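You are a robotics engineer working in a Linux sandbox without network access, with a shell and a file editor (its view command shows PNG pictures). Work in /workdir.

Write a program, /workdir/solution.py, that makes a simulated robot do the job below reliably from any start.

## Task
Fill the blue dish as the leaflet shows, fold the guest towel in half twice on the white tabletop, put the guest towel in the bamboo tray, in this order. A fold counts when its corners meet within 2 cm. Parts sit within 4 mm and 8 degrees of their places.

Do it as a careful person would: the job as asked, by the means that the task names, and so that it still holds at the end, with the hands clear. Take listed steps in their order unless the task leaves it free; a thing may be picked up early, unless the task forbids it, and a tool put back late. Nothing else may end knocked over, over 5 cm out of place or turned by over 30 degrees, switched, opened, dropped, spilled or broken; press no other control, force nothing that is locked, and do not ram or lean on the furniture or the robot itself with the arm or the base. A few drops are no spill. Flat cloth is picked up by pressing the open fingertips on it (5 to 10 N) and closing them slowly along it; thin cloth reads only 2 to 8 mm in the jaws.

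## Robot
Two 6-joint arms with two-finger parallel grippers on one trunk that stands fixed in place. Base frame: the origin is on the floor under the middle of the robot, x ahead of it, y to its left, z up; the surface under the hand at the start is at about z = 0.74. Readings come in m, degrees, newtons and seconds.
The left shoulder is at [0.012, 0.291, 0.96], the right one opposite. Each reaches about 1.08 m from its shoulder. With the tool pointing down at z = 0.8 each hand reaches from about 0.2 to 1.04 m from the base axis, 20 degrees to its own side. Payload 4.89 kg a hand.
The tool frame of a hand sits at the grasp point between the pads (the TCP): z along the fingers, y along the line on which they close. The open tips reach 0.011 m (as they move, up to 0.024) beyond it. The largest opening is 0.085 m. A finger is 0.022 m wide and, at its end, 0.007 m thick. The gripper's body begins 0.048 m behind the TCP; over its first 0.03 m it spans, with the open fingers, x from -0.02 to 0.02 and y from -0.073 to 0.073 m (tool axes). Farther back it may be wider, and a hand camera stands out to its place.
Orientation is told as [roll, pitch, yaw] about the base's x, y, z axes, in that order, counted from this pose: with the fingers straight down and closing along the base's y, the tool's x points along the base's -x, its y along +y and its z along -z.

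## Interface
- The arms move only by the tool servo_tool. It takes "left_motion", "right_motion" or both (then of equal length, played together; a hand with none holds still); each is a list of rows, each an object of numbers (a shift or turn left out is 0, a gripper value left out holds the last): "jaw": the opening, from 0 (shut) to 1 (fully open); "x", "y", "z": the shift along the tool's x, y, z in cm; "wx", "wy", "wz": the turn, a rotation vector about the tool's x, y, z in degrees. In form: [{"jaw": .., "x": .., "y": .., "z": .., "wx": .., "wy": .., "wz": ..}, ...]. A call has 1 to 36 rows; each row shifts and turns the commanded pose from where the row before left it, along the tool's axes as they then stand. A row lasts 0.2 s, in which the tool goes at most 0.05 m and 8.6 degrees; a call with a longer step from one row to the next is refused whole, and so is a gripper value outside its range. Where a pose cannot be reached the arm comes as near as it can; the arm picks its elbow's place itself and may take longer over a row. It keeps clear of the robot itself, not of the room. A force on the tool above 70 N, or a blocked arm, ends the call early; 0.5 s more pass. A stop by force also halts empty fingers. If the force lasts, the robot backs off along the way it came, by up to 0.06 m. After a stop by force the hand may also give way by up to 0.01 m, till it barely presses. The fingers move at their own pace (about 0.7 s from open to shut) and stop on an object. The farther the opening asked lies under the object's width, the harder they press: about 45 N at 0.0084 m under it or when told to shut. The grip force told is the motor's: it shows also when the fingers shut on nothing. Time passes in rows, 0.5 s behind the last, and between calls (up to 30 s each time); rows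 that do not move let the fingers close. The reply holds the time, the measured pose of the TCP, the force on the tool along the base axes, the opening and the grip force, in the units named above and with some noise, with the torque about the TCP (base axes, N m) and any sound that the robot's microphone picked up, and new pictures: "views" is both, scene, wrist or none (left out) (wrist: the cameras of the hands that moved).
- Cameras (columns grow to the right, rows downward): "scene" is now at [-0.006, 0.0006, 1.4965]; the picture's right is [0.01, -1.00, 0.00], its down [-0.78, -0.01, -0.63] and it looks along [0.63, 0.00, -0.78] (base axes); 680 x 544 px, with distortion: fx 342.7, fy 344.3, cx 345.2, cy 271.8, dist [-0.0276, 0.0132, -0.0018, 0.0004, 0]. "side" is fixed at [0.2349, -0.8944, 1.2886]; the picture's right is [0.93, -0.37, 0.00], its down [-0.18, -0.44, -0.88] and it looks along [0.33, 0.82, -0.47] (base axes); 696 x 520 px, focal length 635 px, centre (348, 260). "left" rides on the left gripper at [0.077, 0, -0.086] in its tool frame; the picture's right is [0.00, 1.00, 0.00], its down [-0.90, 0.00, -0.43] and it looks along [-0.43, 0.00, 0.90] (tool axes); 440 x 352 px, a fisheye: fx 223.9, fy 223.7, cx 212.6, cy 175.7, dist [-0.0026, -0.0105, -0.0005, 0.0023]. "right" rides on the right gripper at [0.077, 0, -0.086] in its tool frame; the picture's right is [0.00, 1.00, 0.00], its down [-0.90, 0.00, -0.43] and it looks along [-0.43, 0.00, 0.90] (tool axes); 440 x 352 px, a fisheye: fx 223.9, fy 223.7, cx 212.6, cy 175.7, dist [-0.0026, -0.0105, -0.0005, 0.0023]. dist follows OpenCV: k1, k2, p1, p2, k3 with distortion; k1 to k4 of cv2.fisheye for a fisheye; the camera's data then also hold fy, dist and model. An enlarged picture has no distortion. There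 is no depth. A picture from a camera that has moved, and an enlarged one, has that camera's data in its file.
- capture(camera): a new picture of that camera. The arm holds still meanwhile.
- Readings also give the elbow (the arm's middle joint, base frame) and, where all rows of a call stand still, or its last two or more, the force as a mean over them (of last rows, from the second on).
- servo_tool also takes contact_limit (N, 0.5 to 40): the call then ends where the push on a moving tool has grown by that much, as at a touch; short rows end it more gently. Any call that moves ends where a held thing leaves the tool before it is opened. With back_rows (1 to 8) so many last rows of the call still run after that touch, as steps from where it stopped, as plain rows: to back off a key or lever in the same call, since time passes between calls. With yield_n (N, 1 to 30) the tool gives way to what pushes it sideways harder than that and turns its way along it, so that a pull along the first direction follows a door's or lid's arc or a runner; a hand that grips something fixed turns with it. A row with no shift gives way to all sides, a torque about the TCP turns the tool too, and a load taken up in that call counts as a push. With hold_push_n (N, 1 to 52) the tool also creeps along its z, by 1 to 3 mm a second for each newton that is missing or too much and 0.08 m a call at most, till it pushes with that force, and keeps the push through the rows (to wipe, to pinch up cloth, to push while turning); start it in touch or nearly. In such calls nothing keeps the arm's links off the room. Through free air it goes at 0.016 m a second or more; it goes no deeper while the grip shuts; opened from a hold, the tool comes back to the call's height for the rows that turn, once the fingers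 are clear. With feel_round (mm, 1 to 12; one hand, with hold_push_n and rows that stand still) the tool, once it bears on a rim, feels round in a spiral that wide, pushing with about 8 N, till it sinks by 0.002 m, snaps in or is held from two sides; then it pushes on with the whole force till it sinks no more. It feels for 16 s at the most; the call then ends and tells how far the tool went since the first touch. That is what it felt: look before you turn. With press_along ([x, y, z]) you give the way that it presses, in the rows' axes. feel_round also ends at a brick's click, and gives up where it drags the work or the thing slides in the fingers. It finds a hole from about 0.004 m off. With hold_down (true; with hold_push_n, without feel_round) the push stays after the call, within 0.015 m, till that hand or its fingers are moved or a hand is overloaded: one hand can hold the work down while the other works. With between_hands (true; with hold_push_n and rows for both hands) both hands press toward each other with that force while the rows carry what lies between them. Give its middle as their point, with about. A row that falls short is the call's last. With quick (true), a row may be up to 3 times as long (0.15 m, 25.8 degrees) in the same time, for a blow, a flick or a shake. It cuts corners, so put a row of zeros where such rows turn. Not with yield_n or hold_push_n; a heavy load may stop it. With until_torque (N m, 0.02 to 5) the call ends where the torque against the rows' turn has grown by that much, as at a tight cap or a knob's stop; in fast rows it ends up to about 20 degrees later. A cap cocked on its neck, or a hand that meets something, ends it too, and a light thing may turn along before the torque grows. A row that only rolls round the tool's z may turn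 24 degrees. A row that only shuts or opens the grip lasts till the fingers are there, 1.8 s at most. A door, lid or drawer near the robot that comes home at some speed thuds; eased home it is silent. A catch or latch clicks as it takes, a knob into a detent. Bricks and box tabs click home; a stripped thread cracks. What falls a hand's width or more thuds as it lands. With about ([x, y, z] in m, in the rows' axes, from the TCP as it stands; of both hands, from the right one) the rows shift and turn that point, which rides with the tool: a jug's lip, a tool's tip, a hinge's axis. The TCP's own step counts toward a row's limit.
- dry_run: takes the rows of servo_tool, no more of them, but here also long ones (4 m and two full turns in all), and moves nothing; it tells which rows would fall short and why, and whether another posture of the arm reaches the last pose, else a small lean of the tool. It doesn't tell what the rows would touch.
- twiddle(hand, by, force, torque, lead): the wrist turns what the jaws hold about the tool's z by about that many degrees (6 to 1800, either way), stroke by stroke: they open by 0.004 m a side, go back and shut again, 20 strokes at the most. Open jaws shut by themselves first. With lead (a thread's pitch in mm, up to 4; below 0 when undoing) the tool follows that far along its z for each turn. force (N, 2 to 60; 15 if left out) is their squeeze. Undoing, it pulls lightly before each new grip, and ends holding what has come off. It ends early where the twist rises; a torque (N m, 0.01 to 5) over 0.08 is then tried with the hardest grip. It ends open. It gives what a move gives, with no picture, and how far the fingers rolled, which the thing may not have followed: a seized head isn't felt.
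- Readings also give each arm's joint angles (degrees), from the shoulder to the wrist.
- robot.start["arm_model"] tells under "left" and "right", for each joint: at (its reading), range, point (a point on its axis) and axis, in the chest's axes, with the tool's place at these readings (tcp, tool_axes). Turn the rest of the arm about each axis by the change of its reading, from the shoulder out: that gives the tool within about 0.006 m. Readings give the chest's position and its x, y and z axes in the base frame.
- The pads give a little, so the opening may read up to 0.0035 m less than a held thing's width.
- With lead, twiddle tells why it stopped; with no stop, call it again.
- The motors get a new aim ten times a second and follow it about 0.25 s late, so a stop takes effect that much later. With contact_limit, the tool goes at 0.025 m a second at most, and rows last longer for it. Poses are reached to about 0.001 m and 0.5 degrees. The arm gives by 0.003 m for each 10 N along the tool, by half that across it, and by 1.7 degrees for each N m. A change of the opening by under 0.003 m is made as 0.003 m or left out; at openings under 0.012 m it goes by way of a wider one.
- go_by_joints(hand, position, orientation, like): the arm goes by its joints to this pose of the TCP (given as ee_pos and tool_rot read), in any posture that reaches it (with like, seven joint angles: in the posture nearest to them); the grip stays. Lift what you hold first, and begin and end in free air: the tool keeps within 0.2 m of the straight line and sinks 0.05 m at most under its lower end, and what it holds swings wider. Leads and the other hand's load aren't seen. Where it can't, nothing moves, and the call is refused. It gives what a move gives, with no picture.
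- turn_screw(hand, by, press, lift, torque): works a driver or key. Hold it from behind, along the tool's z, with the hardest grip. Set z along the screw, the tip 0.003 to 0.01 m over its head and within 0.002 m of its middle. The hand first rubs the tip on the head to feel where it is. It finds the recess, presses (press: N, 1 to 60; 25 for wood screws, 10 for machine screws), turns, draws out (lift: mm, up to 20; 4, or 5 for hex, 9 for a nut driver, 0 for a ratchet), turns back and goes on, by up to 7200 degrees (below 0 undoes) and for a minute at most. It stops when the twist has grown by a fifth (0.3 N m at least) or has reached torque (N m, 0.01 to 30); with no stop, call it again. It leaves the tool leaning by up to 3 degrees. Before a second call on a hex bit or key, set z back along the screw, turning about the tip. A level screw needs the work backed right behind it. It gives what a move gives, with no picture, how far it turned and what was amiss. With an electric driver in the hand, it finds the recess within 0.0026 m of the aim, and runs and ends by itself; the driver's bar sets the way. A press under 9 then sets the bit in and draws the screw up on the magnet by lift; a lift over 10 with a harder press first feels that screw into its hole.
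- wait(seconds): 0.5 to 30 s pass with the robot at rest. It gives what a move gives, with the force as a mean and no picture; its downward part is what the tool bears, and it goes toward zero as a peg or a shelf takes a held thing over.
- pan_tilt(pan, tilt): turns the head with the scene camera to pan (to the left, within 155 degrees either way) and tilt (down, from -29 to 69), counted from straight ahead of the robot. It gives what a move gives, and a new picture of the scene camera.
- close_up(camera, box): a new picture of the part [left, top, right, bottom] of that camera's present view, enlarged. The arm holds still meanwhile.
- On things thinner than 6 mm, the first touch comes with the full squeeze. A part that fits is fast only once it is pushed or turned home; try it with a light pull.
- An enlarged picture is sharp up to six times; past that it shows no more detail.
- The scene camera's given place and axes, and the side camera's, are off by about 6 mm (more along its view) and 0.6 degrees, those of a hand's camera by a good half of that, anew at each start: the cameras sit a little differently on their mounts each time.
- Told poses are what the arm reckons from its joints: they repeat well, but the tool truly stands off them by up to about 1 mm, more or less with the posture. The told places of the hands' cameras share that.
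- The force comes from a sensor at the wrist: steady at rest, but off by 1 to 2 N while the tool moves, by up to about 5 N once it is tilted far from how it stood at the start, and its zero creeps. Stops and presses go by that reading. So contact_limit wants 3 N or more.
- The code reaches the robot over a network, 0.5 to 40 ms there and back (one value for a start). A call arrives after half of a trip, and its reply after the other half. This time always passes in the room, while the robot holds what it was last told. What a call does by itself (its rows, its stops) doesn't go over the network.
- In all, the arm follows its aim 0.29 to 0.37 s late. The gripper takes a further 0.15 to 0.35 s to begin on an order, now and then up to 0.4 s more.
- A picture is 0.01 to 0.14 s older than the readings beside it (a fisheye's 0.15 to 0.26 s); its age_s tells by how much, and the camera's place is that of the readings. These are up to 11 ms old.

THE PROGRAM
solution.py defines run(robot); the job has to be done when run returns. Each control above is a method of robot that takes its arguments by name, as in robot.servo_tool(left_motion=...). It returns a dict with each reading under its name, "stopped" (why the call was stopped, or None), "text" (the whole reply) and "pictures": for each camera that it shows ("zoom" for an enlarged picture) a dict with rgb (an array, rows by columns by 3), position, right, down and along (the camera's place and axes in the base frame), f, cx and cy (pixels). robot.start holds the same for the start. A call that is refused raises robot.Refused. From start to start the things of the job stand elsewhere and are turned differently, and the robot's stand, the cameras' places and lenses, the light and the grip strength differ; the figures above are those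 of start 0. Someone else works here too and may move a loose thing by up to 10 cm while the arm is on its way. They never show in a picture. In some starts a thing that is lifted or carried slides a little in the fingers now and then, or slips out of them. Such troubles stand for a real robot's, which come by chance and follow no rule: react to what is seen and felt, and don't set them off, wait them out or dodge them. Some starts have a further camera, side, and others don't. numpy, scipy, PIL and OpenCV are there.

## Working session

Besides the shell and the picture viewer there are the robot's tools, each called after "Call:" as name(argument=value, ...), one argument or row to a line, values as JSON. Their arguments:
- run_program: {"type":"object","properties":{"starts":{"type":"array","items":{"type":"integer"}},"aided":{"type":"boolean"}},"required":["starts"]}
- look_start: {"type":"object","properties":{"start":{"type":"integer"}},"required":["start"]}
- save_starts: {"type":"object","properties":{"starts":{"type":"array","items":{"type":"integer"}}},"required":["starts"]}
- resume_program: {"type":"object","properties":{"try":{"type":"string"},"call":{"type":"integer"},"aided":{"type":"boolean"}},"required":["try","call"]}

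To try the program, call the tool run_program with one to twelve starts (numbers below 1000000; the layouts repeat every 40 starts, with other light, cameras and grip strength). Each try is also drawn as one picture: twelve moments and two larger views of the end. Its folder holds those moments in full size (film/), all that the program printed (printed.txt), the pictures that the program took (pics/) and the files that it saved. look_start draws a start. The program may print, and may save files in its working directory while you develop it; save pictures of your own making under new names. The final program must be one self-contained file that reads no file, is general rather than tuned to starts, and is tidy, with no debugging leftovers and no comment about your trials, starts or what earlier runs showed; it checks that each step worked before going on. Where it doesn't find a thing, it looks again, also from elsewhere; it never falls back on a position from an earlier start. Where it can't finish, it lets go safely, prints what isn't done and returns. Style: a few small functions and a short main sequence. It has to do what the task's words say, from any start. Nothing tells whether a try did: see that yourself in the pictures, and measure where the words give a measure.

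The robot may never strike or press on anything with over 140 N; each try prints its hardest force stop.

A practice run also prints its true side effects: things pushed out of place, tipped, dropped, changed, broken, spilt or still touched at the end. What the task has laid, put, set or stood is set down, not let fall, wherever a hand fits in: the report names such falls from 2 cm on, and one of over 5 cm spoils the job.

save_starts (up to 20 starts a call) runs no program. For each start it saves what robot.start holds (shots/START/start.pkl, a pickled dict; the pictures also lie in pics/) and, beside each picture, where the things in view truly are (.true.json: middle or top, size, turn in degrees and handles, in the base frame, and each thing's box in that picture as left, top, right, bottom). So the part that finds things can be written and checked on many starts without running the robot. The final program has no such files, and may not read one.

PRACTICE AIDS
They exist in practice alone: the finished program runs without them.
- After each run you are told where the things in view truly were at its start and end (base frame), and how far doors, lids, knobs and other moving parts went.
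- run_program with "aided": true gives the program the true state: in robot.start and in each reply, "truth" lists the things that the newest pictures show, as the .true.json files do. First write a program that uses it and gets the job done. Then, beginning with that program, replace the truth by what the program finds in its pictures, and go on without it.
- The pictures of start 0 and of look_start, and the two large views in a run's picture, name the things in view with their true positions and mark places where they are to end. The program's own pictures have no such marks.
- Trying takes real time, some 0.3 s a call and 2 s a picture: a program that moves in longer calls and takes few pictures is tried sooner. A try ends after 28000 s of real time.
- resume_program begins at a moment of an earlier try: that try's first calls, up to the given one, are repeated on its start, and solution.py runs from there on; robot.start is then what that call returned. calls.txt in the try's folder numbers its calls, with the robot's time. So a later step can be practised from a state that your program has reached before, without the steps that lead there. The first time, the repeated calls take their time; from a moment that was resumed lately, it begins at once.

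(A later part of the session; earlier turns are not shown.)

```bash
cd /workdir && cmp solution.py good/solution_031.py && echo same && wc solution.py && cat solution.py
```

```text
same
  878  5238 41763 solution.py
"""Fill the soap dish, fold the guest towel twice and lay it in the bamboo tray."""
from collections import namedtuple
from contextlib import contextmanager, suppress

import cv2
import numpy as np
from scipy.optimize import least_squares
from scipy.spatial.transform import Rotation

TABLE = 0.74
UP = np.array([0.0, 0.0, 1.0])


class Failed(Exception):
    """A step could not be done."""


# ---------------------------------------------------------------- geometry

def unit(v):
    return np.asarray(v, float) / np.linalg.norm(v)


def distance(a, b):
    """The distance as seen from above."""
    return np.hypot(a[0] - b[0], a[1] - b[1])


def heading(v):
    return np.degrees(np.arctan2(v[1], v[0]))


def direction(yaw):
    return np.array([np.cos(np.radians(yaw)), np.sin(np.radians(yaw)), 0.0])


def turn(rotation_vector):
    return Rotation.from_rotvec(rotation_vector, degrees=True).as_matrix()


def half_turn(yaw):
    """The same line as yaw, told between -90 and 90 degrees."""
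    return (yaw + 90) % 180 - 90


def at(point, height):
    """The point at that height over the table."""
    return np.array([point[0], point[1], TABLE + height])


def box(length, width, low, high, rounding=0.0):
    """Centres of the corner roundings of a box that is given in millimetres."""
    x, y = length / 2 - rounding, width / 2 - rounding
    return np.array([(i, j, k) for i in (-x, x) for j in (-y, y) for k in (low + rounding, high - rounding)]) / 1000


# ---------------------------------------------------------------- things

# A thing's colour is told against the table's white: its range of hues, its least chroma and its least brightness.
# Its points, swollen by its rounding, span its outline. Of a hollow thing, only the rim is sure to show that colour.
Thing = namedtuple("Thing", "name hues chroma brightness points rounding hollow", defaults=[0.0, False])
# A thing's pose: yaw in degrees, lift is the height of its foot over the table.
Pose = namedtuple("Pose", "x y yaw lift", defaults=[0.0])

DISH = Thing("dish", (105, 160), 0.13, 0.0, np.vstack([box(143, 65.7, 8, 16, 3.6), box(143, 63, 0, 8, 3.6)]), 0.0036, hollow=True)
DRAINER = Thing("drainer", (-75, -51), 0.22, 0.25, np.vstack([box(84.4, 54.3, 13.5, 17), box(69, 54.3, 0, 13)]))
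SOAP = Thing("soap", (-15, 40), 0.14, 0.25, box(67.6, 43.4, 0, 22, 5), 0.005)
BRUSH = Thing("nailbrush", (-51.5, -22), 0.18, 0.0, box(31.5, 53.5, 12, 28, 4.2), 0.0042)
TRAY = Thing("tray", (-75, -48), 0.22, 0.0, box(320, 230, 0, 22, 5), 0.005, hollow=True)
TOWEL = Thing("towel", (165, 205), 0.15, 0.0, box(277, 421, 0, 5))
# The things as they look on their side, on their end or on their back.
TOPPLED = (SOAP._replace(points=box(22, 67.6, 0, 43.4, 5)),
           BRUSH._replace(points=box(16, 53.5, 0, 31.5, 4.2)),
           BRUSH._replace(points=box(16, 31.5, 0, 53.5, 4.2)),
           BRUSH._replace(points=box(31.5, 53.5, 0, 16, 4.2), hollow=True))


def size(thing):
    """Length, width and height of the top."""
    return thing.points.max(0) * [2, 2, 1] + np.array([2, 2, 1]) * thing.rounding


def placed(points, pose):
    return np.asarray(points) @ turn(UP * pose.yaw).T + at(pose, pose.lift)


def offsets(points, pose):
    """How far points lie from a pose's middle, along and across it."""
    return np.abs((points - at(pose, 0)) @ turn(UP * pose.yaw))[..., :2]


# ---------------------------------------------------------------- pictures

SIDES = np.array([direction(yaw)[:2] for yaw in range(0, 360, 6)])
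# Widths of streaks to cut off and of gaps to bridge. The last two part a thing from its neighbours, but would cut off a rim.
CLEANINGS = (0, 0.006), (0.002, 0), (0.007, 0.006), (0.012, 0)


def project(picture, points):
    """Pixels and depths of points in a picture without distortion."""
    offset = np.asarray(points) - picture["position"]
    depth = offset @ picture["along"]
    plane = np.stack([offset @ picture["right"], offset @ picture["down"]], -1) / depth[..., None]
    return plane * picture["f"] + [picture["cx"], picture["cy"]], depth


def on_level(picture, pixels, height):
    """Where the rays through pixels meet the level at that height over the table."""
    plane = (np.asarray(pixels, float) - [picture["cx"], picture["cy"]]) / picture["f"]
    rays = plane @ np.array([picture["right"], picture["down"]]) + picture["along"]
    return picture["position"] + rays * ((TABLE + height - picture["position"][2]) / rays[..., 2:])


def colours(rgb):
    """Hue, chroma and brightness of each pixel against the white of the table."""
    logs = np.log(cv2.GaussianBlur(rgb.astype(np.float32), (0, 0), 1.2) + 4)
    pale = (np.abs(logs[..., [0, 2]] - logs[..., [1]] - [0.04, -0.08]) < [0.13, 0.17]).all(-1)
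    whites = logs[pale] if pale.any() else logs.reshape(-1, 3)
    whites = whites[whites[:, 1] >= np.median(whites[:, 1])]
    red, blue = (logs[..., k] - logs[..., 1] - np.median(whites[:, k] - whites[:, 1]) for k in (0, 2))
    return np.degrees(np.arctan2(blue, red)), np.hypot(red, blue), np.exp(logs.max(-1) - np.median(whites[:, 1]))


def silhouette(picture, points):
    """The pixels that a convex body with these corners covers."""
    corners = cv2.convexHull(project(picture, points)[0].round().astype(np.int32))
    return cv2.fillConvexPoly(np.zeros(picture["rgb"].shape[:2], np.uint8), corners, 1) > 0


def colour_mask(picture, thing):
    """The pixels in the thing's colour, but for those of the fingers."""
    hue, chroma, brightness = colours(picture["rgb"])
    low, high = thing.hues
    mask = ((hue - low) % 360 < high - low) & (chroma > thing.chroma) & (brightness > thing.brightness)
    for finger in picture["fingers"]:
        mask &= ~silhouette(picture, finger)
    return mask.astype(np.uint8)


def outlines(picture, mask, streak=0.0, gap=0.006):
    """The outlines, in pixels, of a mask's patches, largest first. Streaks are cut off and gaps bridged."""
    scale = picture["f"] / (picture["position"][2] - TABLE)
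    streak, gap = (int(width / 2 * scale) * 2 + 3 for width in (streak, gap))
    mask = cv2.morphologyEx(mask, cv2.MORPH_OPEN, cv2.getStructuringElement(cv2.MORPH_ELLIPSE, (streak, streak)))
    mask = cv2.morphologyEx(mask, cv2.MORPH_CLOSE, np.ones((gap, gap), np.uint8))
    found = cv2.findContours(mask, cv2.RETR_EXTERNAL, cv2.CHAIN_APPROX_NONE)[0]
    return [outline[:, 0] for outline in sorted(found, key=cv2.contourArea, reverse=True) if cv2.contourArea(outline) > 40]


def misfit(picture, hull, thing, pose):
    """By how many pixels a patch's hull stands out from the thing's shape on every side."""
    pixels, depth = project(picture, placed(thing.points, pose))
    return (hull @ SIDES.T).max(0) - (pixels @ SIDES.T + (thing.rounding * picture["f"] / depth)[:, None]).max(0)


def fit(picture, hull, thing, guess, free):
    """The pose near guess in which the thing, hidden in part or not, shows this hull, and the share of sides that match."""
    def misfits(values):
        gaps = misfit(picture, hull, thing, Pose(*values, *guess[free:]))
        return np.where(gaps > 0, gaps, -2 * np.log1p(np.abs(gaps) / 2))
    result = least_squares(misfits, guess[:free], x_scale=[0.001, 0.001, 1, 0.001][:free], max_nfev=40)
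    result = least_squares(misfits, result.x, x_scale=[0.001, 0.001, 1, 0.001][:free], max_nfev=40, loss="cauchy", f_scale=1.5)
    return Pose(*result.x, *guess[free:]), np.exp(-(result.fun / 2.5) ** 2).mean()


Sighting = namedtuple("Sighting", "pose match hull thing picture")


def sighting(picture, hull, hulls, thing, start, free):
    """The thing fitted to a hull and to the other pieces of it that show."""
    pose = fit(picture, hull, thing, start, free)[0]
    pieces = np.vstack([hull] + [piece for piece in hulls if misfit(picture, piece, thing, pose).max() < 6])
    return Sighting(*fit(picture, pieces, thing, pose, free), pieces, thing, picture)


def is_plausible(seen, mask, guess):
    """Whether the fitted thing lies near the guess and, unless it is hollow, shows its colour over much of its shape."""
    if not -0.005 < seen.pose.lift < 0.06 or distance(seen.pose, guess) > 0.14:
        return False
    pixels = mask[silhouette(seen.picture, placed(seen.thing.points, seen.pose))]
    return seen.thing.hollow or pixels.sum() > 0.45 * pixels.size


def sightings(picture, thing, guess=None, lifts=()):
    """Where the thing may be, the likeliest first. Near a guess it may be hidden in part or seen in pieces.

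    With lifts, it may stand at one of these heights instead of the guess's or, less likely, at any other.
    """
    lift, ahead = (guess.lift, guess.yaw) if guess else (0.0, 0.0)
    mask, cleanings = colour_mask(picture, thing), CLEANINGS[:2] if thing.hollow else CLEANINGS
    hulls = [cv2.convexHull(outline)[:, 0] for cleaning in cleanings for outline in outlines(picture, mask, *cleaning)]
    found = []
    for hull in hulls:
        flat = on_level(picture, hull, lift + thing.points[:, 2].mean())[:, :2].astype(np.float32)
        if not (0.02 if guess else 0.5) < cv2.contourArea(flat) / size(thing)[:2].prod() < 2.5:
            continue
        (x, y), _, yaw = cv2.minAreaRect(flat)
        starts = [Pose(x, y, yaw, lift), Pose(x, y, yaw + 90, lift)] + [guess] * bool(guess)
        plain = [sighting(picture, hull, hulls, thing, start, 3) for start in starts]
        best = max(plain, key=lambda seen: seen.match).pose
        found += [(seen, 0.0) for seen in plain]
        found += [(sighting(picture, hull, hulls, thing, best._replace(lift=other), 3), 0.08) for other in lifts if other != lift]
        found += [(sighting(picture, hull, hulls, thing, best, 4), 0.2)] if lifts else []
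    found.sort(key=lambda pair: pair[1] - pair[0].match + (2 * distance(pair[0].pose, guess) if guess else 0))
    return [seen._replace(pose=seen.pose._replace(yaw=ahead + half_turn(seen.pose.yaw - ahead)))
            for seen, _ in found if not guess or is_plausible(seen, mask, guess)]


def clutter(picture, seen, dish):
    """Places that are taken up by the dish and by whatever else a picture shows besides the sighted thing."""
    rows, columns = np.nonzero(colours(picture["rgb"])[1][::3, ::3] > 0.22)
    places = on_level(picture, np.stack([columns, rows], -1) * 3, 0.015)
    own = cv2.convexHull(on_level(seen.picture, seen.hull, 0.015)[:, :2].astype(np.float32))
    others = places[[cv2.pointPolygonTest(own, place[:2], True) < -0.003 for place in places]]
    return np.vstack([others, placed(np.mgrid[-71:72:2, -32:33:2, 0:1].reshape(3, -1).T / 1000, dish)])


def corrected(picture, error):
    """The picture with its camera shifted (mm) and turned (degrees) along the camera's own axes."""
    axes = np.array([picture["right"], picture["down"], picture["along"]], float)
    right, down, along = turn(error[3:]).T @ axes
    return dict(picture, position=picture["position"] + error[:3] @ axes / 1000, right=right, down=down, along=along)


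def mount_error(views):
    """The camera's error on its mount that makes all sightings of a thing agree, and the misfit left."""
    def misfits(values):
        gaps = [misfit(corrected(seen.picture, values[3:]), seen.hull, seen.thing, Pose(*values[:3])) for seen in views]
        return np.concatenate([*gaps, values[3:] / [2, 2, 3, 0.15, 0.15, 0.15]])
    result = least_squares(misfits, [*views[-1].pose[:3]] + [0] * 6, x_scale=[0.001, 0.001] + [1] * 7, loss="soft_l1", f_scale=1.5)
    return result.x[3:], np.abs(result.fun[:-6]).mean()


def divider_side(picture, dish):
    """Above 0 if the dish's divider lies ahead of its middle, below 0 if behind."""
    along, across = np.meshgrid(np.arange(-40, 40.1, 0.5), np.arange(-18, 18.1, 1.0))
    pixels = project(picture, placed(np.stack([along, across, 0 * along + 14], -1) / 1000, dish))[0]
    grey = cv2.remap(picture["rgb"].mean(-1).astype(np.float32), pixels.astype(np.float32), None, cv2.INTER_LINEAR)
    edges = np.abs(np.diff(np.log(np.median(grey, 0) + 4)))
    return edges[-56:].sum() - edges[:56].sum()


# ---------------------------------------------------------------- arms

# A hand's pose is [x, y, z, yaw, lean x, lean y]: the fingers point down and, by lean degrees, along x and y.
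HANDS = ("left", "right")
ARM_BASES = {"left": (0.06, 0.42), "right": (0.06, -0.42)}
PARKED = {"left": [0.42, 0.62, 1.1, 0, 0, 0], "right": [0.42, -0.62, 1.1, 0, 0, 0]}
WRIST_REACH = 0.905
HAND_LENGTH = 0.26
OPEN = 0.085


def tool_axes(pose):
    return turn(np.cross([*pose[4:], 0], UP)) @ turn(UP * pose[3]) @ np.diag([-1.0, 1.0, -1.0])


def hand_pose(readings, hand):
    axes = Rotation.from_euler("xyz", readings[hand + "_tool_rot"], degrees=True).as_matrix()
    lean = -axes[:2, 2] / max(np.hypot(*axes[:2, 2]), 1e-9) * np.degrees(np.arccos(min(axes[2, 2], 1)))
    yaw = heading(turn(np.cross(UP, [*lean, 0])) @ axes[:, 0])
    return np.array([*readings[hand + "_ee_pos"], yaw, *lean])


def finger_length(opening):
    """How far the fingertips stand out beyond the TCP."""
    return np.interp(opening, [0, 0.02, 0.04, 0.055, 0.07, OPEN], [0.0236, 0.024, 0.0222, 0.0198, 0.0161, 0.0106])


def aim(hand, tips, yaw, opening, lean=(0, 0)):
    """The hand's pose with its fingertips there, leaning further if the arm's reach demands it."""
    lean = np.array(lean[:2], float)
    outward = tips[:2] - tool_axes([0, 0, 0, 0, *lean])[:2, 2] * HAND_LENGTH - ARM_BASES[hand]
    lean += unit(outward) * np.degrees(max(0, np.linalg.norm(outward) - WRIST_REACH) / HAND_LENGTH)
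    pose = np.array([*tips, yaw, *lean])
    return shifted(pose, -tool_axes(pose)[:, 2] * finger_length(opening))


def shifted(pose, shift):
    return pose + np.array([*shift, 0, 0, 0])


def rows_along(poses):
    """The rows of servo_tool that lead from the first pose through the others."""
    rows = []
    for here, there in zip(poses, poses[1:]):
        axes = tool_axes(here)
        twist = Rotation.from_matrix(axes.T @ tool_axes(there)).as_rotvec(degrees=True)
        rows.append(dict(zip(("x", "y", "z", "wx", "wy", "wz"), map(float, [*(there - here)[:3] @ axes * 100, *twist]))))
    return rows


class Rig:
    """The robot with its newest readings and what it has learnt about its cameras."""

    def __init__(self, robot):
        self.robot = robot
        self.readings = dict(robot.start)
        self.mount_errors = {camera: np.zeros(6) for camera in (*HANDS, "scene")}

    def pose(self, hand):
        return hand_pose(self.readings, hand)

    def opening(self, hand):
        return self.readings[hand + "_width"]

    def tips(self, hand):
        pose = self.pose(hand)
        return pose[:3] + tool_axes(pose)[:, 2] * finger_length(self.opening(hand))

    def fingers(self, hand):
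        """The corners of a box round each finger."""
        pose, opening = self.pose(hand), self.opening(hand)
        finger = box(26, 16, -30, 1000 * finger_length(opening))
        return [(finger + [0, side * (opening / 2 + 0.008), 0]) @ tool_axes(pose).T + pose[:3] for side in (-1, 1)]
< truncated lines 319-563 >
...abs(rig.opening("right") - width) > 0.004:
        raise Failed(f"the {part.thing.name} has slipped out")
    tips, yaw = rig.tips("right"), rig.pose("right")[3]
    meant = Pose(*tips[:2], yaw, tips[2] - TABLE + part.depth - height)
    for pose, match, *_ in sightings(picture, part.thing, meant, [meant.lift]):
        along, sunk = (at(pose, 0) - tips) @ direction(yaw), meant.lift - pose.lift
        if match > 0.5 and distance(pose, meant) < 0.03 and abs(pose.yaw - yaw) < 15 and -0.005 < sunk < 0.02:
            return direction(yaw) * along * (abs(along) > 0.002) - UP * max(sunk, 0)
    return np.zeros(3)


def line_up(rig, part, dish, tray):
    """Bring the held part over its seat, by sight of both; returns its slide in the hand and the dish's pose."""
    known = [dish]
    for _ in range(4):
        goal = seat(part, known[-1])
        rig.move({"right": holding(part, goal._replace(lift=CARRY_LIFT))}, 0.025)
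        picture = rig.look("right", at(goal, 0.02) - direction(half_turn(goal.yaw)) * 0.03, 0.115)
        slide = slide_in_hand(rig, picture, part)
        seen = best_sighting(picture, DISH, known[-1], tray)
        if not seen:
            break
        for dish in known:
            if distance(seen.pose, dish) < 0.004 and abs(seen.pose.yaw - dish.yaw) < 3:
                return slide, dish
        known.append(seen.pose)
    raise Failed("the dish is not where it was")


def set_down(rig, part, dish, tray):
    """Lower the held part onto its seat, anew if it meets the rim, and let go; returns whether it got right down."""
    for _ in range(3):
        slide, dish = line_up(rig, part, dish, tray)
        goal = shifted(holding(part, seat(part, dish)), -slide)
        depth = rig.pose("right")[2] - goal[2]
        rig.move({"right": shifted(goal, UP * depth)}, 0.01)
        rig.feel_down("right", depth + 0.003)
        landed = rig.pose("right")[2] < goal[2] + 0.008
        if landed:
            break
    leave(rig)
    return landed


def put_in_dish(rig, part, dish, tray):
    """Put one part in its place, by touch and by sight; returns the dish's pose."""
    pose, landed = survey(rig, part.thing, tray), True
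    for tries_left in range(12, -1, -1):
        dish = locate(rig, "right", DISH, dish, tray).pose
        seen = locate(rig, "right", part.thing, pose, tray, (0.0, part.lift))
        on_dish, upright = is_on_dish(seen.pose, dish), seen.thing is part.thing
        level, landed = landed and upright and seen.match > 0.5, False
        if level and is_seated(part, seen.pose, dish):
            return dish
        if tries_left:
            with second_chance(rig, ["right"]):
                if not on_dish and is_hemmed_in(seen, dish):
                    draw_aside(rig, seen, dish, tray)
                elif not upright or (on_dish and not level):
                    put_aside(rig, part, seen, dish, tray, roll=not on_dish)
                else:
                    pick(rig, part, seen.pose)
                    landed = set_down(rig, part, dish, tray)
            pose = Pose(*rig.tips("right")[:2], rig.pose("right")[3], part.lift * landed)
    raise Failed(f"the {part.thing.name} is not in its place")


def fill_dish(rig, tray):
    dish = calibrate(rig, "right", DISH, survey(rig, DISH, tray), tray)
    if divider_side(hover(rig, "right", DISH, dish, half_turn(dish.yaw)), dish) < 0:
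        dish = dish._replace(yaw=dish.yaw + 180)
    # The soap sits loose on the drainer, so it is checked once more at the end.
    for part in (*PARTS, PARTS[1]):
        dish = put_in_dish(rig, part, dish, tray)


# ---------------------------------------------------------------- the towel

# The towel as seen from above. A corner is named by its side and its end, 1 standing for left and for far.
Cloth = namedtuple("Cloth", "outline middle left ahead extent")
SIDE = {"left": 1, "right": -1}
LAYER = 0.005
# The outline's extent along left and ahead after 0, 1 and 2 folds, and how far off it is when corners just fail to meet.
SHAPES = (((0.431, 0.292), (0.03, 0.03)), ((0.434, 0.147), (0.02, 0.012)), ((0.218, 0.144), (0.013, 0.02)))


def towel_outline(rig, hand, centre, radius, height):
    picture = rig.look(hand, at(centre, 0), radius)
    found = outlines(picture, colour_mask(picture, TOWEL))
    if not found:
        raise Failed("the towel is not where it was")
    return on_level(picture, found[0], height) * [1, 1, 0]


def cloth(outline):
    middle, _, yaw = cv2.minAreaRect(outline[:, :2].astype(np.float32))
    ahead = direction((yaw + 45) % 90 - 45)
    left = np.cross(UP, ahead)
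    return Cloth(outline, np.array([*middle, 0]), left, ahead, np.ptp([outline @ left, outline @ ahead], axis=1))


def survey_towel(rig, tray):
    for picture in overviews(rig, tray):
        for outline in outlines(picture, colour_mask(picture, TOWEL)):
            towel = cloth(on_level(picture, outline, LAYER))
            if 0.01 < towel.extent.prod() < 0.2 and in_row(Pose(*towel.middle), tray):
                return towel
    raise Failed("the towel is not to be seen")


def view_towel(rig, tray):
    """The towel as the left hand's camera sees it from high above its middle."""
    towel = survey_towel(rig, tray)
    for _ in range(3):
        centre = towel.middle
        rig.move({"left": aim("left", at(centre, 0.3), 0, OPEN)})
        towel = cloth(towel_outline(rig, "left", centre, 0.3, LAYER * (2 if towel.extent[0] < 0.3 else 1)))
        if distance(towel.middle, centre) < 0.04:
            break
    return towel


def folds_in(towel):
    for folds, (extent, tolerance) in enumerate(SHAPES):
        if (np.abs(towel.extent - extent) < tolerance).all():
            return folds
    raise Failed("the towel lies neither flat nor neatly folded")


def corner(towel, side, end):
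    return towel.outline[np.argmax(towel.outline @ (side * towel.left + end * towel.ahead))]


def corner_shift(rig, hand, towel, side, end):
    """How far a corner lies from where it was seen before."""
    before = corner(towel, side, end)
    return corner(towel._replace(outline=towel_outline(rig, hand, before, 0.05, LAYER)), side, end) - before


def come_down(rig, spots, yaws, opening, height, lean=(0, 0)):
    """Bring the fingertips, so far apart, to just over the cloth."""
    rig.move({hand: aim(hand, at(spots[hand], height + 0.07), yaws[hand], opening, lean) for hand in spots})
    rig.grip(spots, opening)
    rig.move({hand: aim(hand, at(spots[hand], height + 0.003), yaws[hand], opening, lean) for hand in spots}, 0.005, contact_limit=10)


def check_hold(rig, hands):
    if min(rig.opening(hand) for hand in hands) < 0.0022:
        raise Failed("the towel is not in the fingers")


def pinch(rig, hands, opening):
    """Press the open fingertips on the cloth and close them slowly along it."""
    rows = [{}] * 4 + [{"jaw": float(width / OPEN)} for width in np.linspace(opening, 0, 10)] + [{}] * 3
    rig.servo({hand: rows for hand in hands}, hold_push_n=7)
    check_hold(rig, hands)


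def pinch_left_edge(rig, towel, share, layers, opening, lean):
    """Pinch all layers, that share of the way along the left edge: one finger goes down beside them, one on top."""
    spot = corner(towel, 1, -1) * (1 - share) + corner(towel, 1, 1) * share
    beside = towel.outline[np.abs((towel.outline - spot) @ towel.ahead) < 0.012]
    spot += towel.left * (((beside - spot) @ towel.left).max() + 0.005 - opening / 2)
    come_down(rig, {"left": spot}, {"left": heading(towel.ahead)}, opening, LAYER * (layers + 1) / 2 + 0.002, -towel.left * lean)
    if np.linalg.norm(corner_shift(rig, "left", towel, 1, -1)) > 0.006 * layers:
        raise Failed("the towel has moved")
    pinch(rig, ["left"], opening)


def arch(rig, hand, start, end, height, angles):
    """Poses along half an ellipse from start to end; past its top the wrist leans ahead of the fingers."""
    back = unit((start - end) * [1, 1, 0])
    poses = []
    for angle in angles:
        tips = start + (end - start) * (1 - np.cos(np.radians(angle))) / 2 + UP * height * np.sin(np.radians(angle))
        poses.append(aim(hand, tips, rig.pose(hand)[3], 0, back * max(0, angle - 90) / 2))
    return poses


def release(rig, hands, opening, onward):
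    """Open the fingers and draw them off the edge, so that what was pinched up rolls out flat."""
    rig.grip(hands, opening)
    rig.shift(hands, onward * 0.07, 0.008)
    rig.shift(hands, UP * 0.06)
    rig.grip(hands, OPEN)


def square_up(rig, towel, tray):
    """Draw the towel by its near corners to a place beside the tray where both hands reach it; False if it lies there."""
    spots = {hand: corner(towel, side, -1) + towel.ahead * 0.04 - side * towel.left * 0.03 for hand, side in SIDE.items()}
    left_x, right_x = (min(spots[hand][0], max(tray.x - 0.13, 0.51)) for hand in HANDS)
    left_y = tray.y - size(TRAY)[1] / 2 - 0.062
    right_y = left_y - np.sqrt(distance(*spots.values()) ** 2 - (left_x - right_x) ** 2)
    goals = {"left": np.array([left_x, left_y, 0]), "right": np.array([right_x, right_y, 0])}
    if max(distance(goals[hand], spots[hand]) for hand in HANDS) < 0.015:
        return False
    twist = heading(goals["left"] - goals["right"]) - heading(spots["left"] - spots["right"])
    come_down(rig, spots, {hand: heading(-side * towel.left) for hand, side in SIDE.items()}, 0.04, LAYER)
    ways = {hand: np.array([*(goals[hand] - spots[hand]), twist, 0, 0]) for hand in HANDS}
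    shares = [0] * 4 + list(np.linspace(0, 1, 20))
    rig.follow({hand: [rig.pose(hand) + ways[hand] * share for share in shares] for hand in HANDS}, hold_push_n=5)
    rig.shift(HANDS, UP * 0.06)
    rig.grip(HANDS, OPEN)
    return True


def first_fold(rig, towel):
    """Lay the far edge on the near one, with a hand at each corner."""
    spots = {hand: corner(towel, side, 1) - towel.ahead * 0.015 - side * towel.left * 0.024 for hand, side in SIDE.items()}
    come_down(rig, spots, {hand: heading(-side * towel.left) for hand, side in SIDE.items()}, 0.04, LAYER)
    if max(np.linalg.norm(corner_shift(rig, hand, towel, side, 1)) for hand, side in SIDE.items()) > 0.013:
        raise Failed("the towel has moved")
    pinch(rig, HANDS, 0.04)
    starts = {hand: at(rig.tips(hand), LAYER) for hand in HANDS}
    ends = {}
    for hand, side in SIDE.items():
        # The left corner stays a little short sideways: it gains that much on the inside of the second fold.
        near, far = corner(towel, side, -1), corner(towel, side, 1)
        sideways = (far - near) @ towel.left * (0.5 + 0.3 * side) - 0.024 * side
        ends[hand] = at(near + towel.ahead * (0.066 - 0.006 * side) + towel.left * sideways, 0.022)

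    def swing(angles):
        rig.follow({hand: arch(rig, hand, starts[hand], ends[hand], 0.085, angles) for hand in HANDS})
        check_hold(rig, HANDS)

    try:
        swing(range(9, 91, 9))
        for hand, side in SIDE.items():
            ends[hand] += towel.ahead * np.clip(corner_shift(rig, hand, towel, side, -1) @ towel.ahead - 0.015, -0.015, 0.015)
        swing(range(99, 181, 9))
    except Failed:
        for angle in (90, 45, 9):
            rig.move({hand: arch(rig, hand, starts[hand], ends[hand], 0.085, [angle])[0] for hand in HANDS}, 0.02)
        raise
    release(rig, HANDS, 0.021, -towel.ahead)


def second_fold(rig, towel):
    """Lift the left end, which draws the strip away from the dish, and lay it on the right end where that then lies."""
    pinch_left_edge(rig, towel, 0.36, 2, 0.045, 8)
    start, yaw = rig.tips("left"), rig.pose("left")[3]
    across = (start - corner(towel, 1, -1)) @ towel.ahead
    rig.move({"left": aim("left", at(start + towel.left * 0.03, 0.2), yaw, 0)}, 0.012)
    rig.move({"left": aim("left", at(start - towel.left * 0.06, 0.14), yaw, 0)}, 0.012)
    check_hold(rig, ["left"])
    top = rig.tips("left")
    lying = towel._replace(outline=towel_outline(rig, "left", top - towel.left * 0.21, 0.11, LAYER))
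    near, far = corner(lying, -1, -1), corner(lying, -1, 1)
    if not (0.1 < distance(near, far) < 0.18 and (top - near) @ towel.left > 0.12):
        raise Failed("the towel's right end is not to be seen")
    end = at(near + unit(far - near) * across + towel.left * 0.065, 0.03)
    rig.follow({"left": arch(rig, "left", at(2 * top - end, LAYER), end, top[2] - TABLE - 0.017, range(96, 181, 6))})
    release(rig, ["left"], 0.025, -towel.left)


def draw_into_tray(rig, towel, tray):
    """Take the towel by its last crease and draw it over the rim. The wrist trails, which keeps the layers even."""
    pinch_left_edge(rig, towel, 0.5, 4, 0.05, 25)
    left = direction(tray.yaw + 90)
    goal = at(tray, 0) + left * (towel.extent[0] - 0.152)
    rig.move({"left": aim("left", at(rig.tips("left") - towel.left * 0.005, 0.055), rig.pose("left")[3], 0, towel.left * 17)}, 0.008)
    for short, height, lean in ((0.09, 0.055, 17), (0.0, 0.045, 17), (-0.003, 0.035, -40)):
        rig.move({"left": aim("left", at(goal - left * short, height), tray.yaw, 0, left * lean)}, 0.012)
        check_hold(rig, ["left"])
    rig.grip(["left"], 0.04, rows=3)
    rig.shift(["left"], -tool_axes(rig.pose("left"))[:, 2] * 0.08, 0.01)
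    rig.grip(["left"], OPEN)


def is_in_tray(towel, tray):
    return (offsets(towel.outline, tray) < size(TRAY)[:2] / 2 + 0.003).all()


def fold_towel(rig, tray):
    tray = calibrate(rig, "left", TRAY, survey(rig, TRAY), tray)
    for tries_left in range(9, -1, -1):
        towel = view_towel(rig, tray)
        folds = folds_in(towel)
        if folds == 2:
            return
        if tries_left:
            with second_chance(rig, HANDS):
                if folds == 1:
                    second_fold(rig, towel)
                elif tries_left < 5 or not square_up(rig, towel, tray):
                    first_fold(rig, towel)
    raise Failed("the towel is not folded twice")


def put_in_tray(rig, tray):
    for tries_left in range(4, -1, -1):
        rig.park()
        tray = locate(rig, "left", TRAY, tray, tray).pose
        towel = view_towel(rig, tray)
        if folds_in(towel) == 2 and is_in_tray(towel, tray):
            return
        if not tries_left or corner(towel, 1, -1)[1] > tray.y + 0.08:
            break
        with second_chance(rig, ["left"]):
            draw_into_tray(rig, towel, tray)
    raise Failed("the towel does not lie in the tray")


# ---------------------------------------------------------------- the job

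def run(robot):
    rig = Rig(robot)
    to_do = {"fill the dish": fill_dish, "fold the towel twice": fold_towel, "put the towel in the tray": put_in_tray}
    try:
        tray = survey(rig, TRAY)
        for name, step in list(to_do.items()):
            step(rig, tray)
            del to_do[name]
    except Exception as trouble:
        print(f"Stopped: {trouble}. Not done: {', '.join(to_do)}.")
    for hand in HANDS:
        with suppress(Failed):
            rig.let_go([hand])
            rig.park([hand])
```

View /workdir/tmp/m0.png

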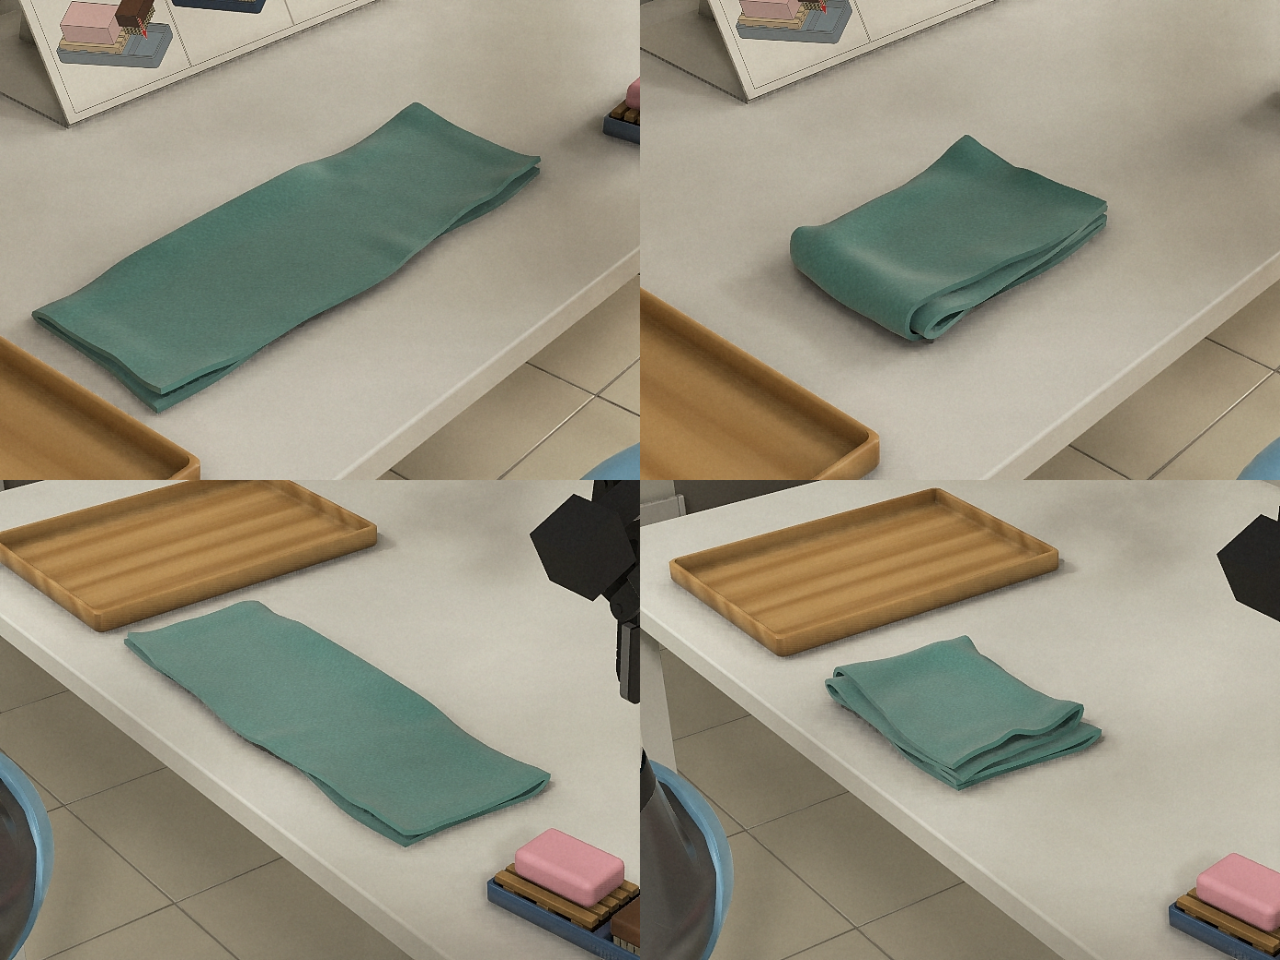

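Call:
run_program(
  starts=[30,31,32,33,34,35,36,37,38,39],
  aided=false,
)

```text
start 30: the program ran to its end; ended at 466 s after 224 calls; force stops 0; side effects: none; picture: runs/032_start30/film.png
truly, at the start (base frame, m): guest dish middle [0.611, -0.289, 0.748], turned 53.0 degrees; slatted drainer middle [0.743, -0.172, 0.748], turned -81.0 degrees; guest soap middle [0.838, -0.215, 0.751], turned 20.0 degrees; guest nailbrush middle [0.733, -0.35, 0.754], turned 156.0 degrees; guest towel middle [0.757, 0.11, 0.743], its own corners [[0.576, 0.297, 0.743], [0.656, -0.116, 0.743], [0.929, -0.074, 0.743], [0.849, 0.339, 0.743]], 100% lying open; white tabletop top [0.87, 0.1, 0.74], turned -90.0 degrees; bamboo tray top [0.73, 0.485, 0.745], turned -90.0 degrees; bamboo tray middle [0.73, 0.485, 0.751], turned -90.0 degrees; leaflet middle [1.057, -0.153, 0.873], turned -96.0 degrees
truly, at the end (base frame, m): guest dish middle [0.61, -0.288, 0.748], turned 52.0 degrees; slatted drainer middle [0.664, -0.386, 0.748], turned 52.0 degrees; guest soap middle [0.838, -0.215, 0.751], turned 20.0 degrees; guest nailbrush middle [0.737, -0.352, 0.754], turned 157.0 degrees; guest towel middle [0.757, 0.11, 0.743], its own corners [[0.576, 0.297, 0.743], [0.656, -0.116, 0.743], [0.929, -0.074, 0.743], [0.849, 0.339, 0.743]], 100% lying open; white tabletop top [0.87, 0.1, 0.74], turned -90.0 degrees; bamboo tray top [0.73, 0.485, 0.745], turned -90.0 degrees
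Trying again: stopped in row 14 (right hand): the held thing left the tool; the commanded pose is now the measured one
Trying again: stopped in row 6 (right hand): the held thing left the tool; the commanded pose is now the measured one
Trying again: stopped in row 5 (right hand): the held thing left the tool; the commanded pose is now the measured one
Stopped: the drainer is not in its place. Not done: fill the dish, fold the towel twice, put the towel in the tray.

start 31: the program ran to its end; ended at 397 s after 198 calls; force stops 0; side effects: none; picture: runs/032_start31/film.png
truly, at the start (base frame, m): guest dish middle [0.726, -0.316, 0.748], turned 90.0 degrees; slatted drainer middle [0.845, -0.295, 0.748], turned -24.0 degrees; guest soap middle [0.869, -0.437, 0.751], turned 94.0 degrees; guest nailbrush middle [0.651, -0.442, 0.754], turned 26.0 degrees; guest towel middle [0.762, 0.008, 0.743], its own corners [[0.571, 0.186, 0.743], [0.673, -0.223, 0.743], [0.944, -0.166, 0.743], [0.842, 0.242, 0.743]], 100% lying open; white tabletop top [0.87, 0.0, 0.74], turned -90.0 degrees; bamboo tray top [0.73, 0.385, 0.745], turned -90.0 degrees
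truly, at the end (base frame, m): guest dish middle [0.726, -0.316, 0.748], turned 90.0 degrees; slatted drainer middle [0.725, -0.339, 0.753], turned -90.0 degrees; guest soap middle [0.726, -0.341, 0.773], turned 91.0 degrees; guest nailbrush middle [0.727, -0.268, 0.759], turned -89.0 degrees; guest towel middle [0.722, 0.391, 0.758], its own corners [[0.653, 0.298, 0.769], [0.655, 0.295, 0.748], [0.653, 0.295, 0.754], [0.656, 0.29, 0.76]], 26% lying open; white tabletop top [0.87, 0.0, 0.74], turned -90.0 degrees; bamboo tray top [0.73, 0.385, 0.745], turned -90.0 degrees

start 32: the program ran to its end; ended at 367 s after 192 calls; force stops 0; side effects: none; picture: runs/032_start32/film.png
truly, at the start (base frame, m): guest dish middle [0.668, -0.23, 0.748], turned -77.0 degrees; slatted drainer middle [0.812, -0.156, 0.748], turned 179.0 degrees; guest soap middle [0.792, -0.274, 0.751], turned 105.0 degrees; guest nailbrush middle [0.78, -0.386, 0.754], turned 131.0 degrees; guest towel middle [0.72, 0.116, 0.743], its own corners [[0.543, 0.307, 0.743], [0.614, -0.108, 0.743], [0.888, -0.072, 0.743], [0.817, 0.343, 0.743]], 100% lying open; white tabletop top [0.82, 0.1, 0.74], turned -90.0 degrees; bamboo tray top [0.68, 0.485, 0.745], turned -90.0 degrees
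truly, at the end (base frame, m): guest dish middle [0.668, -0.23, 0.748], turned -77.0 degrees; slatted drainer middle [0.663, -0.207, 0.753], turned 103.0 degrees; guest soap middle [0.663, -0.206, 0.773], turned 103.0 degrees; guest nailbrush middle [0.679, -0.276, 0.759], turned 103.0 degrees; guest towel middle [0.675, 0.488, 0.757], its own corners [[0.606, 0.392, 0.767], [0.616, 0.388, 0.748], [0.613, 0.39, 0.754], [0.612, 0.384, 0.759]], 27% lying open; white tabletop top [0.82, 0.1, 0.74], turned -90.0 degrees; bamboo tray top [0.68, 0.485, 0.745], turned -90.0 degrees

start 33: the program ran to its end; ended at 374 s after 190 calls; force stops 0; side effects: none; picture: runs/032_start33/film.png
truly, at the start (base frame, m): guest dish middle [0.657, -0.506, 0.748], turned -157.0 degrees; slatted drainer middle [0.683, -0.37, 0.748], turned 116.0 degrees; guest soap middle [0.86, -0.365, 0.751], turned 81.0 degrees; guest nailbrush middle [0.596, -0.322, 0.754], turned 89.0 degrees; guest towel middle [0.727, -0.062, 0.743], its own corners [[0.557, 0.136, 0.743], [0.613, -0.281, 0.743], [0.888, -0.255, 0.743], [0.832, 0.162, 0.743]], 100% lying open; white tabletop top [0.87, -0.05, 0.74], turned -90.0 degrees; bamboo tray top [0.73, 0.335, 0.745], turned -90.0 degrees; bamboo tray middle [0.73, 0.335, 0.751], turned -90.0 degrees
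truly, at the end (base frame, m): guest dish middle [0.657, -0.506, 0.748], turned -157.0 degrees; slatted drainer middle [0.68, -0.497, 0.753], turned -158.0 degrees; guest soap middle [0.679, -0.497, 0.773], turned 22.0 degrees; guest nailbrush middle [0.612, -0.525, 0.759], turned 22.0 degrees; guest towel middle [0.729, 0.338, 0.757], its own corners [[0.671, 0.234, 0.769], [0.671, 0.237, 0.748], [0.67, 0.235, 0.753], [0.679, 0.229, 0.758]], 26% lying open; white tabletop top [0.87, -0.05, 0.74], turned -90.0 degrees; bamboo tray top [0.73, 0.335, 0.745], turned -90.0 degrees

start 34: the program ran to its end; ended at 397 s after 205 calls; force stops 0; side effects: none; picture: runs/032_start34/film.png
truly, at the start (base frame, m): guest dish middle [0.662, -0.357, 0.748], turned -24.0 degrees; slatted drainer middle [0.679, -0.214, 0.748], turned -58.0 degrees; guest soap middle [0.887, -0.266, 0.751], turned -16.0 degrees; guest nailbrush middle [0.856, -0.177, 0.754], turned 1.0 degrees; guest towel middle [0.726, 0.108, 0.743], its own corners [[0.547, 0.297, 0.743], [0.623, -0.117, 0.743], [0.897, -0.077, 0.743], [0.82, 0.337, 0.743]], 100% lying open; white tabletop top [0.87, 0.1, 0.74], turned -90.0 degrees; bamboo tray top [0.73, 0.485, 0.745], turned -90.0 degrees
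truly, at the end (base frame, m): guest dish middle [0.662, -0.357, 0.748], turned -24.0 degrees; slatted drainer middle [0.64, -0.348, 0.753], turned -24.0 degrees; guest soap middle [0.643, -0.347, 0.773], turned -24.0 degrees; guest nailbrush middle [0.707, -0.375, 0.759], turned -24.0 degrees; guest towel middle [0.721, 0.485, 0.757], its own corners [[0.652, 0.393, 0.768], [0.657, 0.384, 0.748], [0.656, 0.386, 0.754], [0.657, 0.383, 0.759]], 27% lying open; white tabletop top [0.87, 0.1, 0.74], turned -90.0 degrees; bamboo tray top [0.73, 0.485, 0.745], turned -90.0 degrees
Trying again: the drainer is not in the fingers

start 35: the program ran to its end; ended at 389 s after 190 calls; force stops 0; side effects: none; picture: runs/032_start35/film.png
truly, at the start (base frame, m): guest dish middle [0.597, -0.226, 0.748], turned -102.0 degrees; slatted drainer middle [0.746, -0.206, 0.748], turned -23.0 degrees; guest soap middle [0.761, -0.342, 0.751], turned 130.0 degrees; guest nailbrush middle [0.502, -0.273, 0.754], turned 65.0 degrees; guest towel middle [0.666, 0.095, 0.743], its own corners [[0.497, 0.293, 0.743], [0.551, -0.124, 0.743], [0.827, -0.099, 0.743], [0.772, 0.318, 0.743]], 100% lying open; white tabletop top [0.82, 0.1, 0.74], turned -90.0 degrees; bamboo tray top [0.68, 0.485, 0.745], turned -90.0 degrees; bamboo tray middle [0.68, 0.485, 0.751], turned -90.0 degrees
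truly, at the end (base frame, m): guest dish middle [0.597, -0.226, 0.748], turned -102.0 degrees; slatted drainer middle [0.602, -0.204, 0.753], turned 78.0 degrees; guest soap middle [0.602, -0.203, 0.773], turned -102.0 degrees; guest nailbrush middle [0.587, -0.274, 0.759], turned 78.0 degrees; guest towel middle [0.674, 0.489, 0.757], its own corners [[0.605, 0.391, 0.768], [0.612, 0.391, 0.748], [0.609, 0.391, 0.754], [0.612, 0.385, 0.759]], 26% lying open; white tabletop top [0.82, 0.1, 0.74], turned -90.0 degrees; bamboo tray top [0.68, 0.485, 0.745], turned -90.0 degrees

start 36: the program ran to its end; ended at 390 s after 204 calls; force stops 0; side effects: none; picture: runs/032_start36/film.png
truly, at the start (base frame, m): guest dish middle [0.617, -0.319, 0.748], turned 86.0 degrees; slatted drainer middle [0.726, -0.22, 0.748], turned -99.0 degrees; guest soap middle [0.821, -0.251, 0.751], turned -12.0 degrees; guest nailbrush middle [0.719, -0.356, 0.754], turned 16.0 degrees; guest towel middle [0.746, 0.125, 0.743], its own corners [[0.568, 0.315, 0.743], [0.642, -0.099, 0.743], [0.916, -0.061, 0.743], [0.841, 0.353, 0.743]], 100% lying open; white tabletop top [0.87, 0.1, 0.74], turned -90.0 degrees; bamboo tray top [0.73, 0.485, 0.745], turned -90.0 degrees
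truly, at the end (base frame, m): guest dish middle [0.617, -0.319, 0.748], turned 86.0 degrees; slatted drainer middle [0.616, -0.343, 0.753], turned -94.0 degrees; guest soap middle [0.616, -0.343, 0.773], turned 86.0 degrees; guest nailbrush middle [0.622, -0.271, 0.759], turned 86.0 degrees; guest towel middle [0.73, 0.483, 0.757], its own corners [[0.674, 0.38, 0.77], [0.678, 0.38, 0.748], [0.676, 0.379, 0.754], [0.677, 0.375, 0.765]], 27% lying open; white tabletop top [0.87, 0.1, 0.74], turned -90.0 degrees; bamboo tray top [0.73, 0.485, 0.745], turned -90.0 degrees

start 37: the program ran to its end; ended at 397 s after 200 calls; force stops 0; side effects: none; picture: runs/032_start37/film.png
truly, at the start (base frame, m): guest dish middle [0.641, -0.168, 0.748], turned -8.0 degrees; slatted drainer middle [0.841, -0.218, 0.748], turned -97.0 degrees; guest soap middle [0.617, -0.346, 0.751], turned 93.0 degrees; guest nailbrush middle [0.812, -0.394, 0.754], turned -108.0 degrees; guest towel middle [0.747, 0.12, 0.743], its own corners [[0.574, 0.314, 0.743], [0.637, -0.102, 0.743], [0.912, -0.07, 0.743], [0.848, 0.345, 0.743]], 100% lying open; white tabletop top [0.87, 0.1, 0.74], turned -90.0 degrees; bamboo tray top [0.73, 0.485, 0.745], turned -90.0 degrees
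truly, at the end (base frame, m): guest dish middle [0.641, -0.168, 0.748], turned -8.0 degrees; slatted drainer middle [0.618, -0.165, 0.753], turned 172.0 degrees; guest soap middle [0.618, -0.165, 0.773], turned 173.0 degrees; guest nailbrush middle [0.688, -0.174, 0.759], turned 172.0 degrees; guest towel middle [0.725, 0.49, 0.757], its own corners [[0.658, 0.395, 0.768], [0.661, 0.391, 0.748], [0.658, 0.389, 0.754], [0.662, 0.388, 0.759]], 26% lying open; white tabletop top [0.87, 0.1, 0.74], turned -90.0 degrees; bamboo tray top [0.73, 0.485, 0.745], turned -90.0 degrees

start 38: the program ran to its end; ended at 373 s after 196 calls; force stops 0; side effects: none; picture: runs/032_start38/film.png
truly, at the start (base frame, m): guest dish middle [0.528, -0.249, 0.748], turned 73.0 degrees; slatted drainer middle [0.706, -0.116, 0.748], turned -28.0 degrees; guest soap middle [0.802, -0.223, 0.751], turned 135.0 degrees; guest nailbrush middle [0.749, -0.311, 0.754], turned -98.0 degrees; guest towel middle [0.724, 0.155, 0.743], its own corners [[0.56, 0.358, 0.743], [0.604, -0.061, 0.743], [0.879, -0.043, 0.743], [0.836, 0.375, 0.743]], 100% lying open; white tabletop top [0.82, 0.15, 0.74], turned -90.0 degrees; bamboo tray top [0.68, 0.535, 0.745], turned -90.0 degrees; bamboo tray middle [0.68, 0.535, 0.751], turned -90.0 degrees
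truly, at the end (base frame, m): guest dish middle [0.528, -0.249, 0.748], turned 73.0 degrees; slatted drainer middle [0.521, -0.272, 0.753], turned 73.0 degrees; guest soap middle [0.522, -0.272, 0.773], turned -107.0 degrees; guest nailbrush middle [0.542, -0.203, 0.759], turned -107.0 degrees; guest towel middle [0.675, 0.539, 0.757], its own corners [[0.612, 0.437, 0.77], [0.612, 0.442, 0.748], [0.611, 0.438, 0.753], [0.615, 0.434, 0.758]], 26% lying open; white tabletop top [0.82, 0.15, 0.74], turned -90.0 degrees; bamboo tray top [0.68, 0.535, 0.745], turned -90.0 degrees; bamboo tray middle [0.68, 0.535, 0.751], turned -90.0 degrees

start 39: the program ran to its end; ended at 377 s after 190 calls; force stops 0; side effects: none; picture: runs/032_start39/film.png
truly, at the start (base frame, m): guest dish middle [0.611, -0.368, 0.748], turned -141.0 degrees; slatted drainer middle [0.581, -0.512, 0.748], turned 87.0 degrees; guest soap middle [0.767, -0.479, 0.751], turned 141.0 degrees; guest nailbrush middle [0.735, -0.316, 0.754], turned -178.0 degrees; guest towel middle [0.626, -0.036, 0.743], its own corners [[0.452, 0.158, 0.743], [0.517, -0.258, 0.743], [0.792, -0.226, 0.743], [0.726, 0.19, 0.743]], 100% lying open; white tabletop top [0.77, -0.05, 0.74], turned -90.0 degrees; bamboo tray top [0.63, 0.335, 0.745], turned -90.0 degrees; bamboo tray middle [0.63, 0.335, 0.751], turned -90.0 degrees
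truly, at the end (base frame, m): guest dish middle [0.611, -0.368, 0.748], turned -141.0 degrees; slatted drainer middle [0.631, -0.352, 0.753], turned 38.0 degrees; guest soap middle [0.629, -0.353, 0.773], turned -141.0 degrees; guest nailbrush middle [0.573, -0.399, 0.759], turned -141.0 degrees; guest towel middle [0.625, 0.342, 0.758], its own corners [[0.56, 0.244, 0.769], [0.561, 0.243, 0.748], [0.56, 0.243, 0.754], [0.565, 0.238, 0.758]], 26% lying open; white tabletop top [0.77, -0.05, 0.74], turned -90.0 degrees; bamboo tray top [0.63, 0.335, 0.745], turned -90.0 degrees
```

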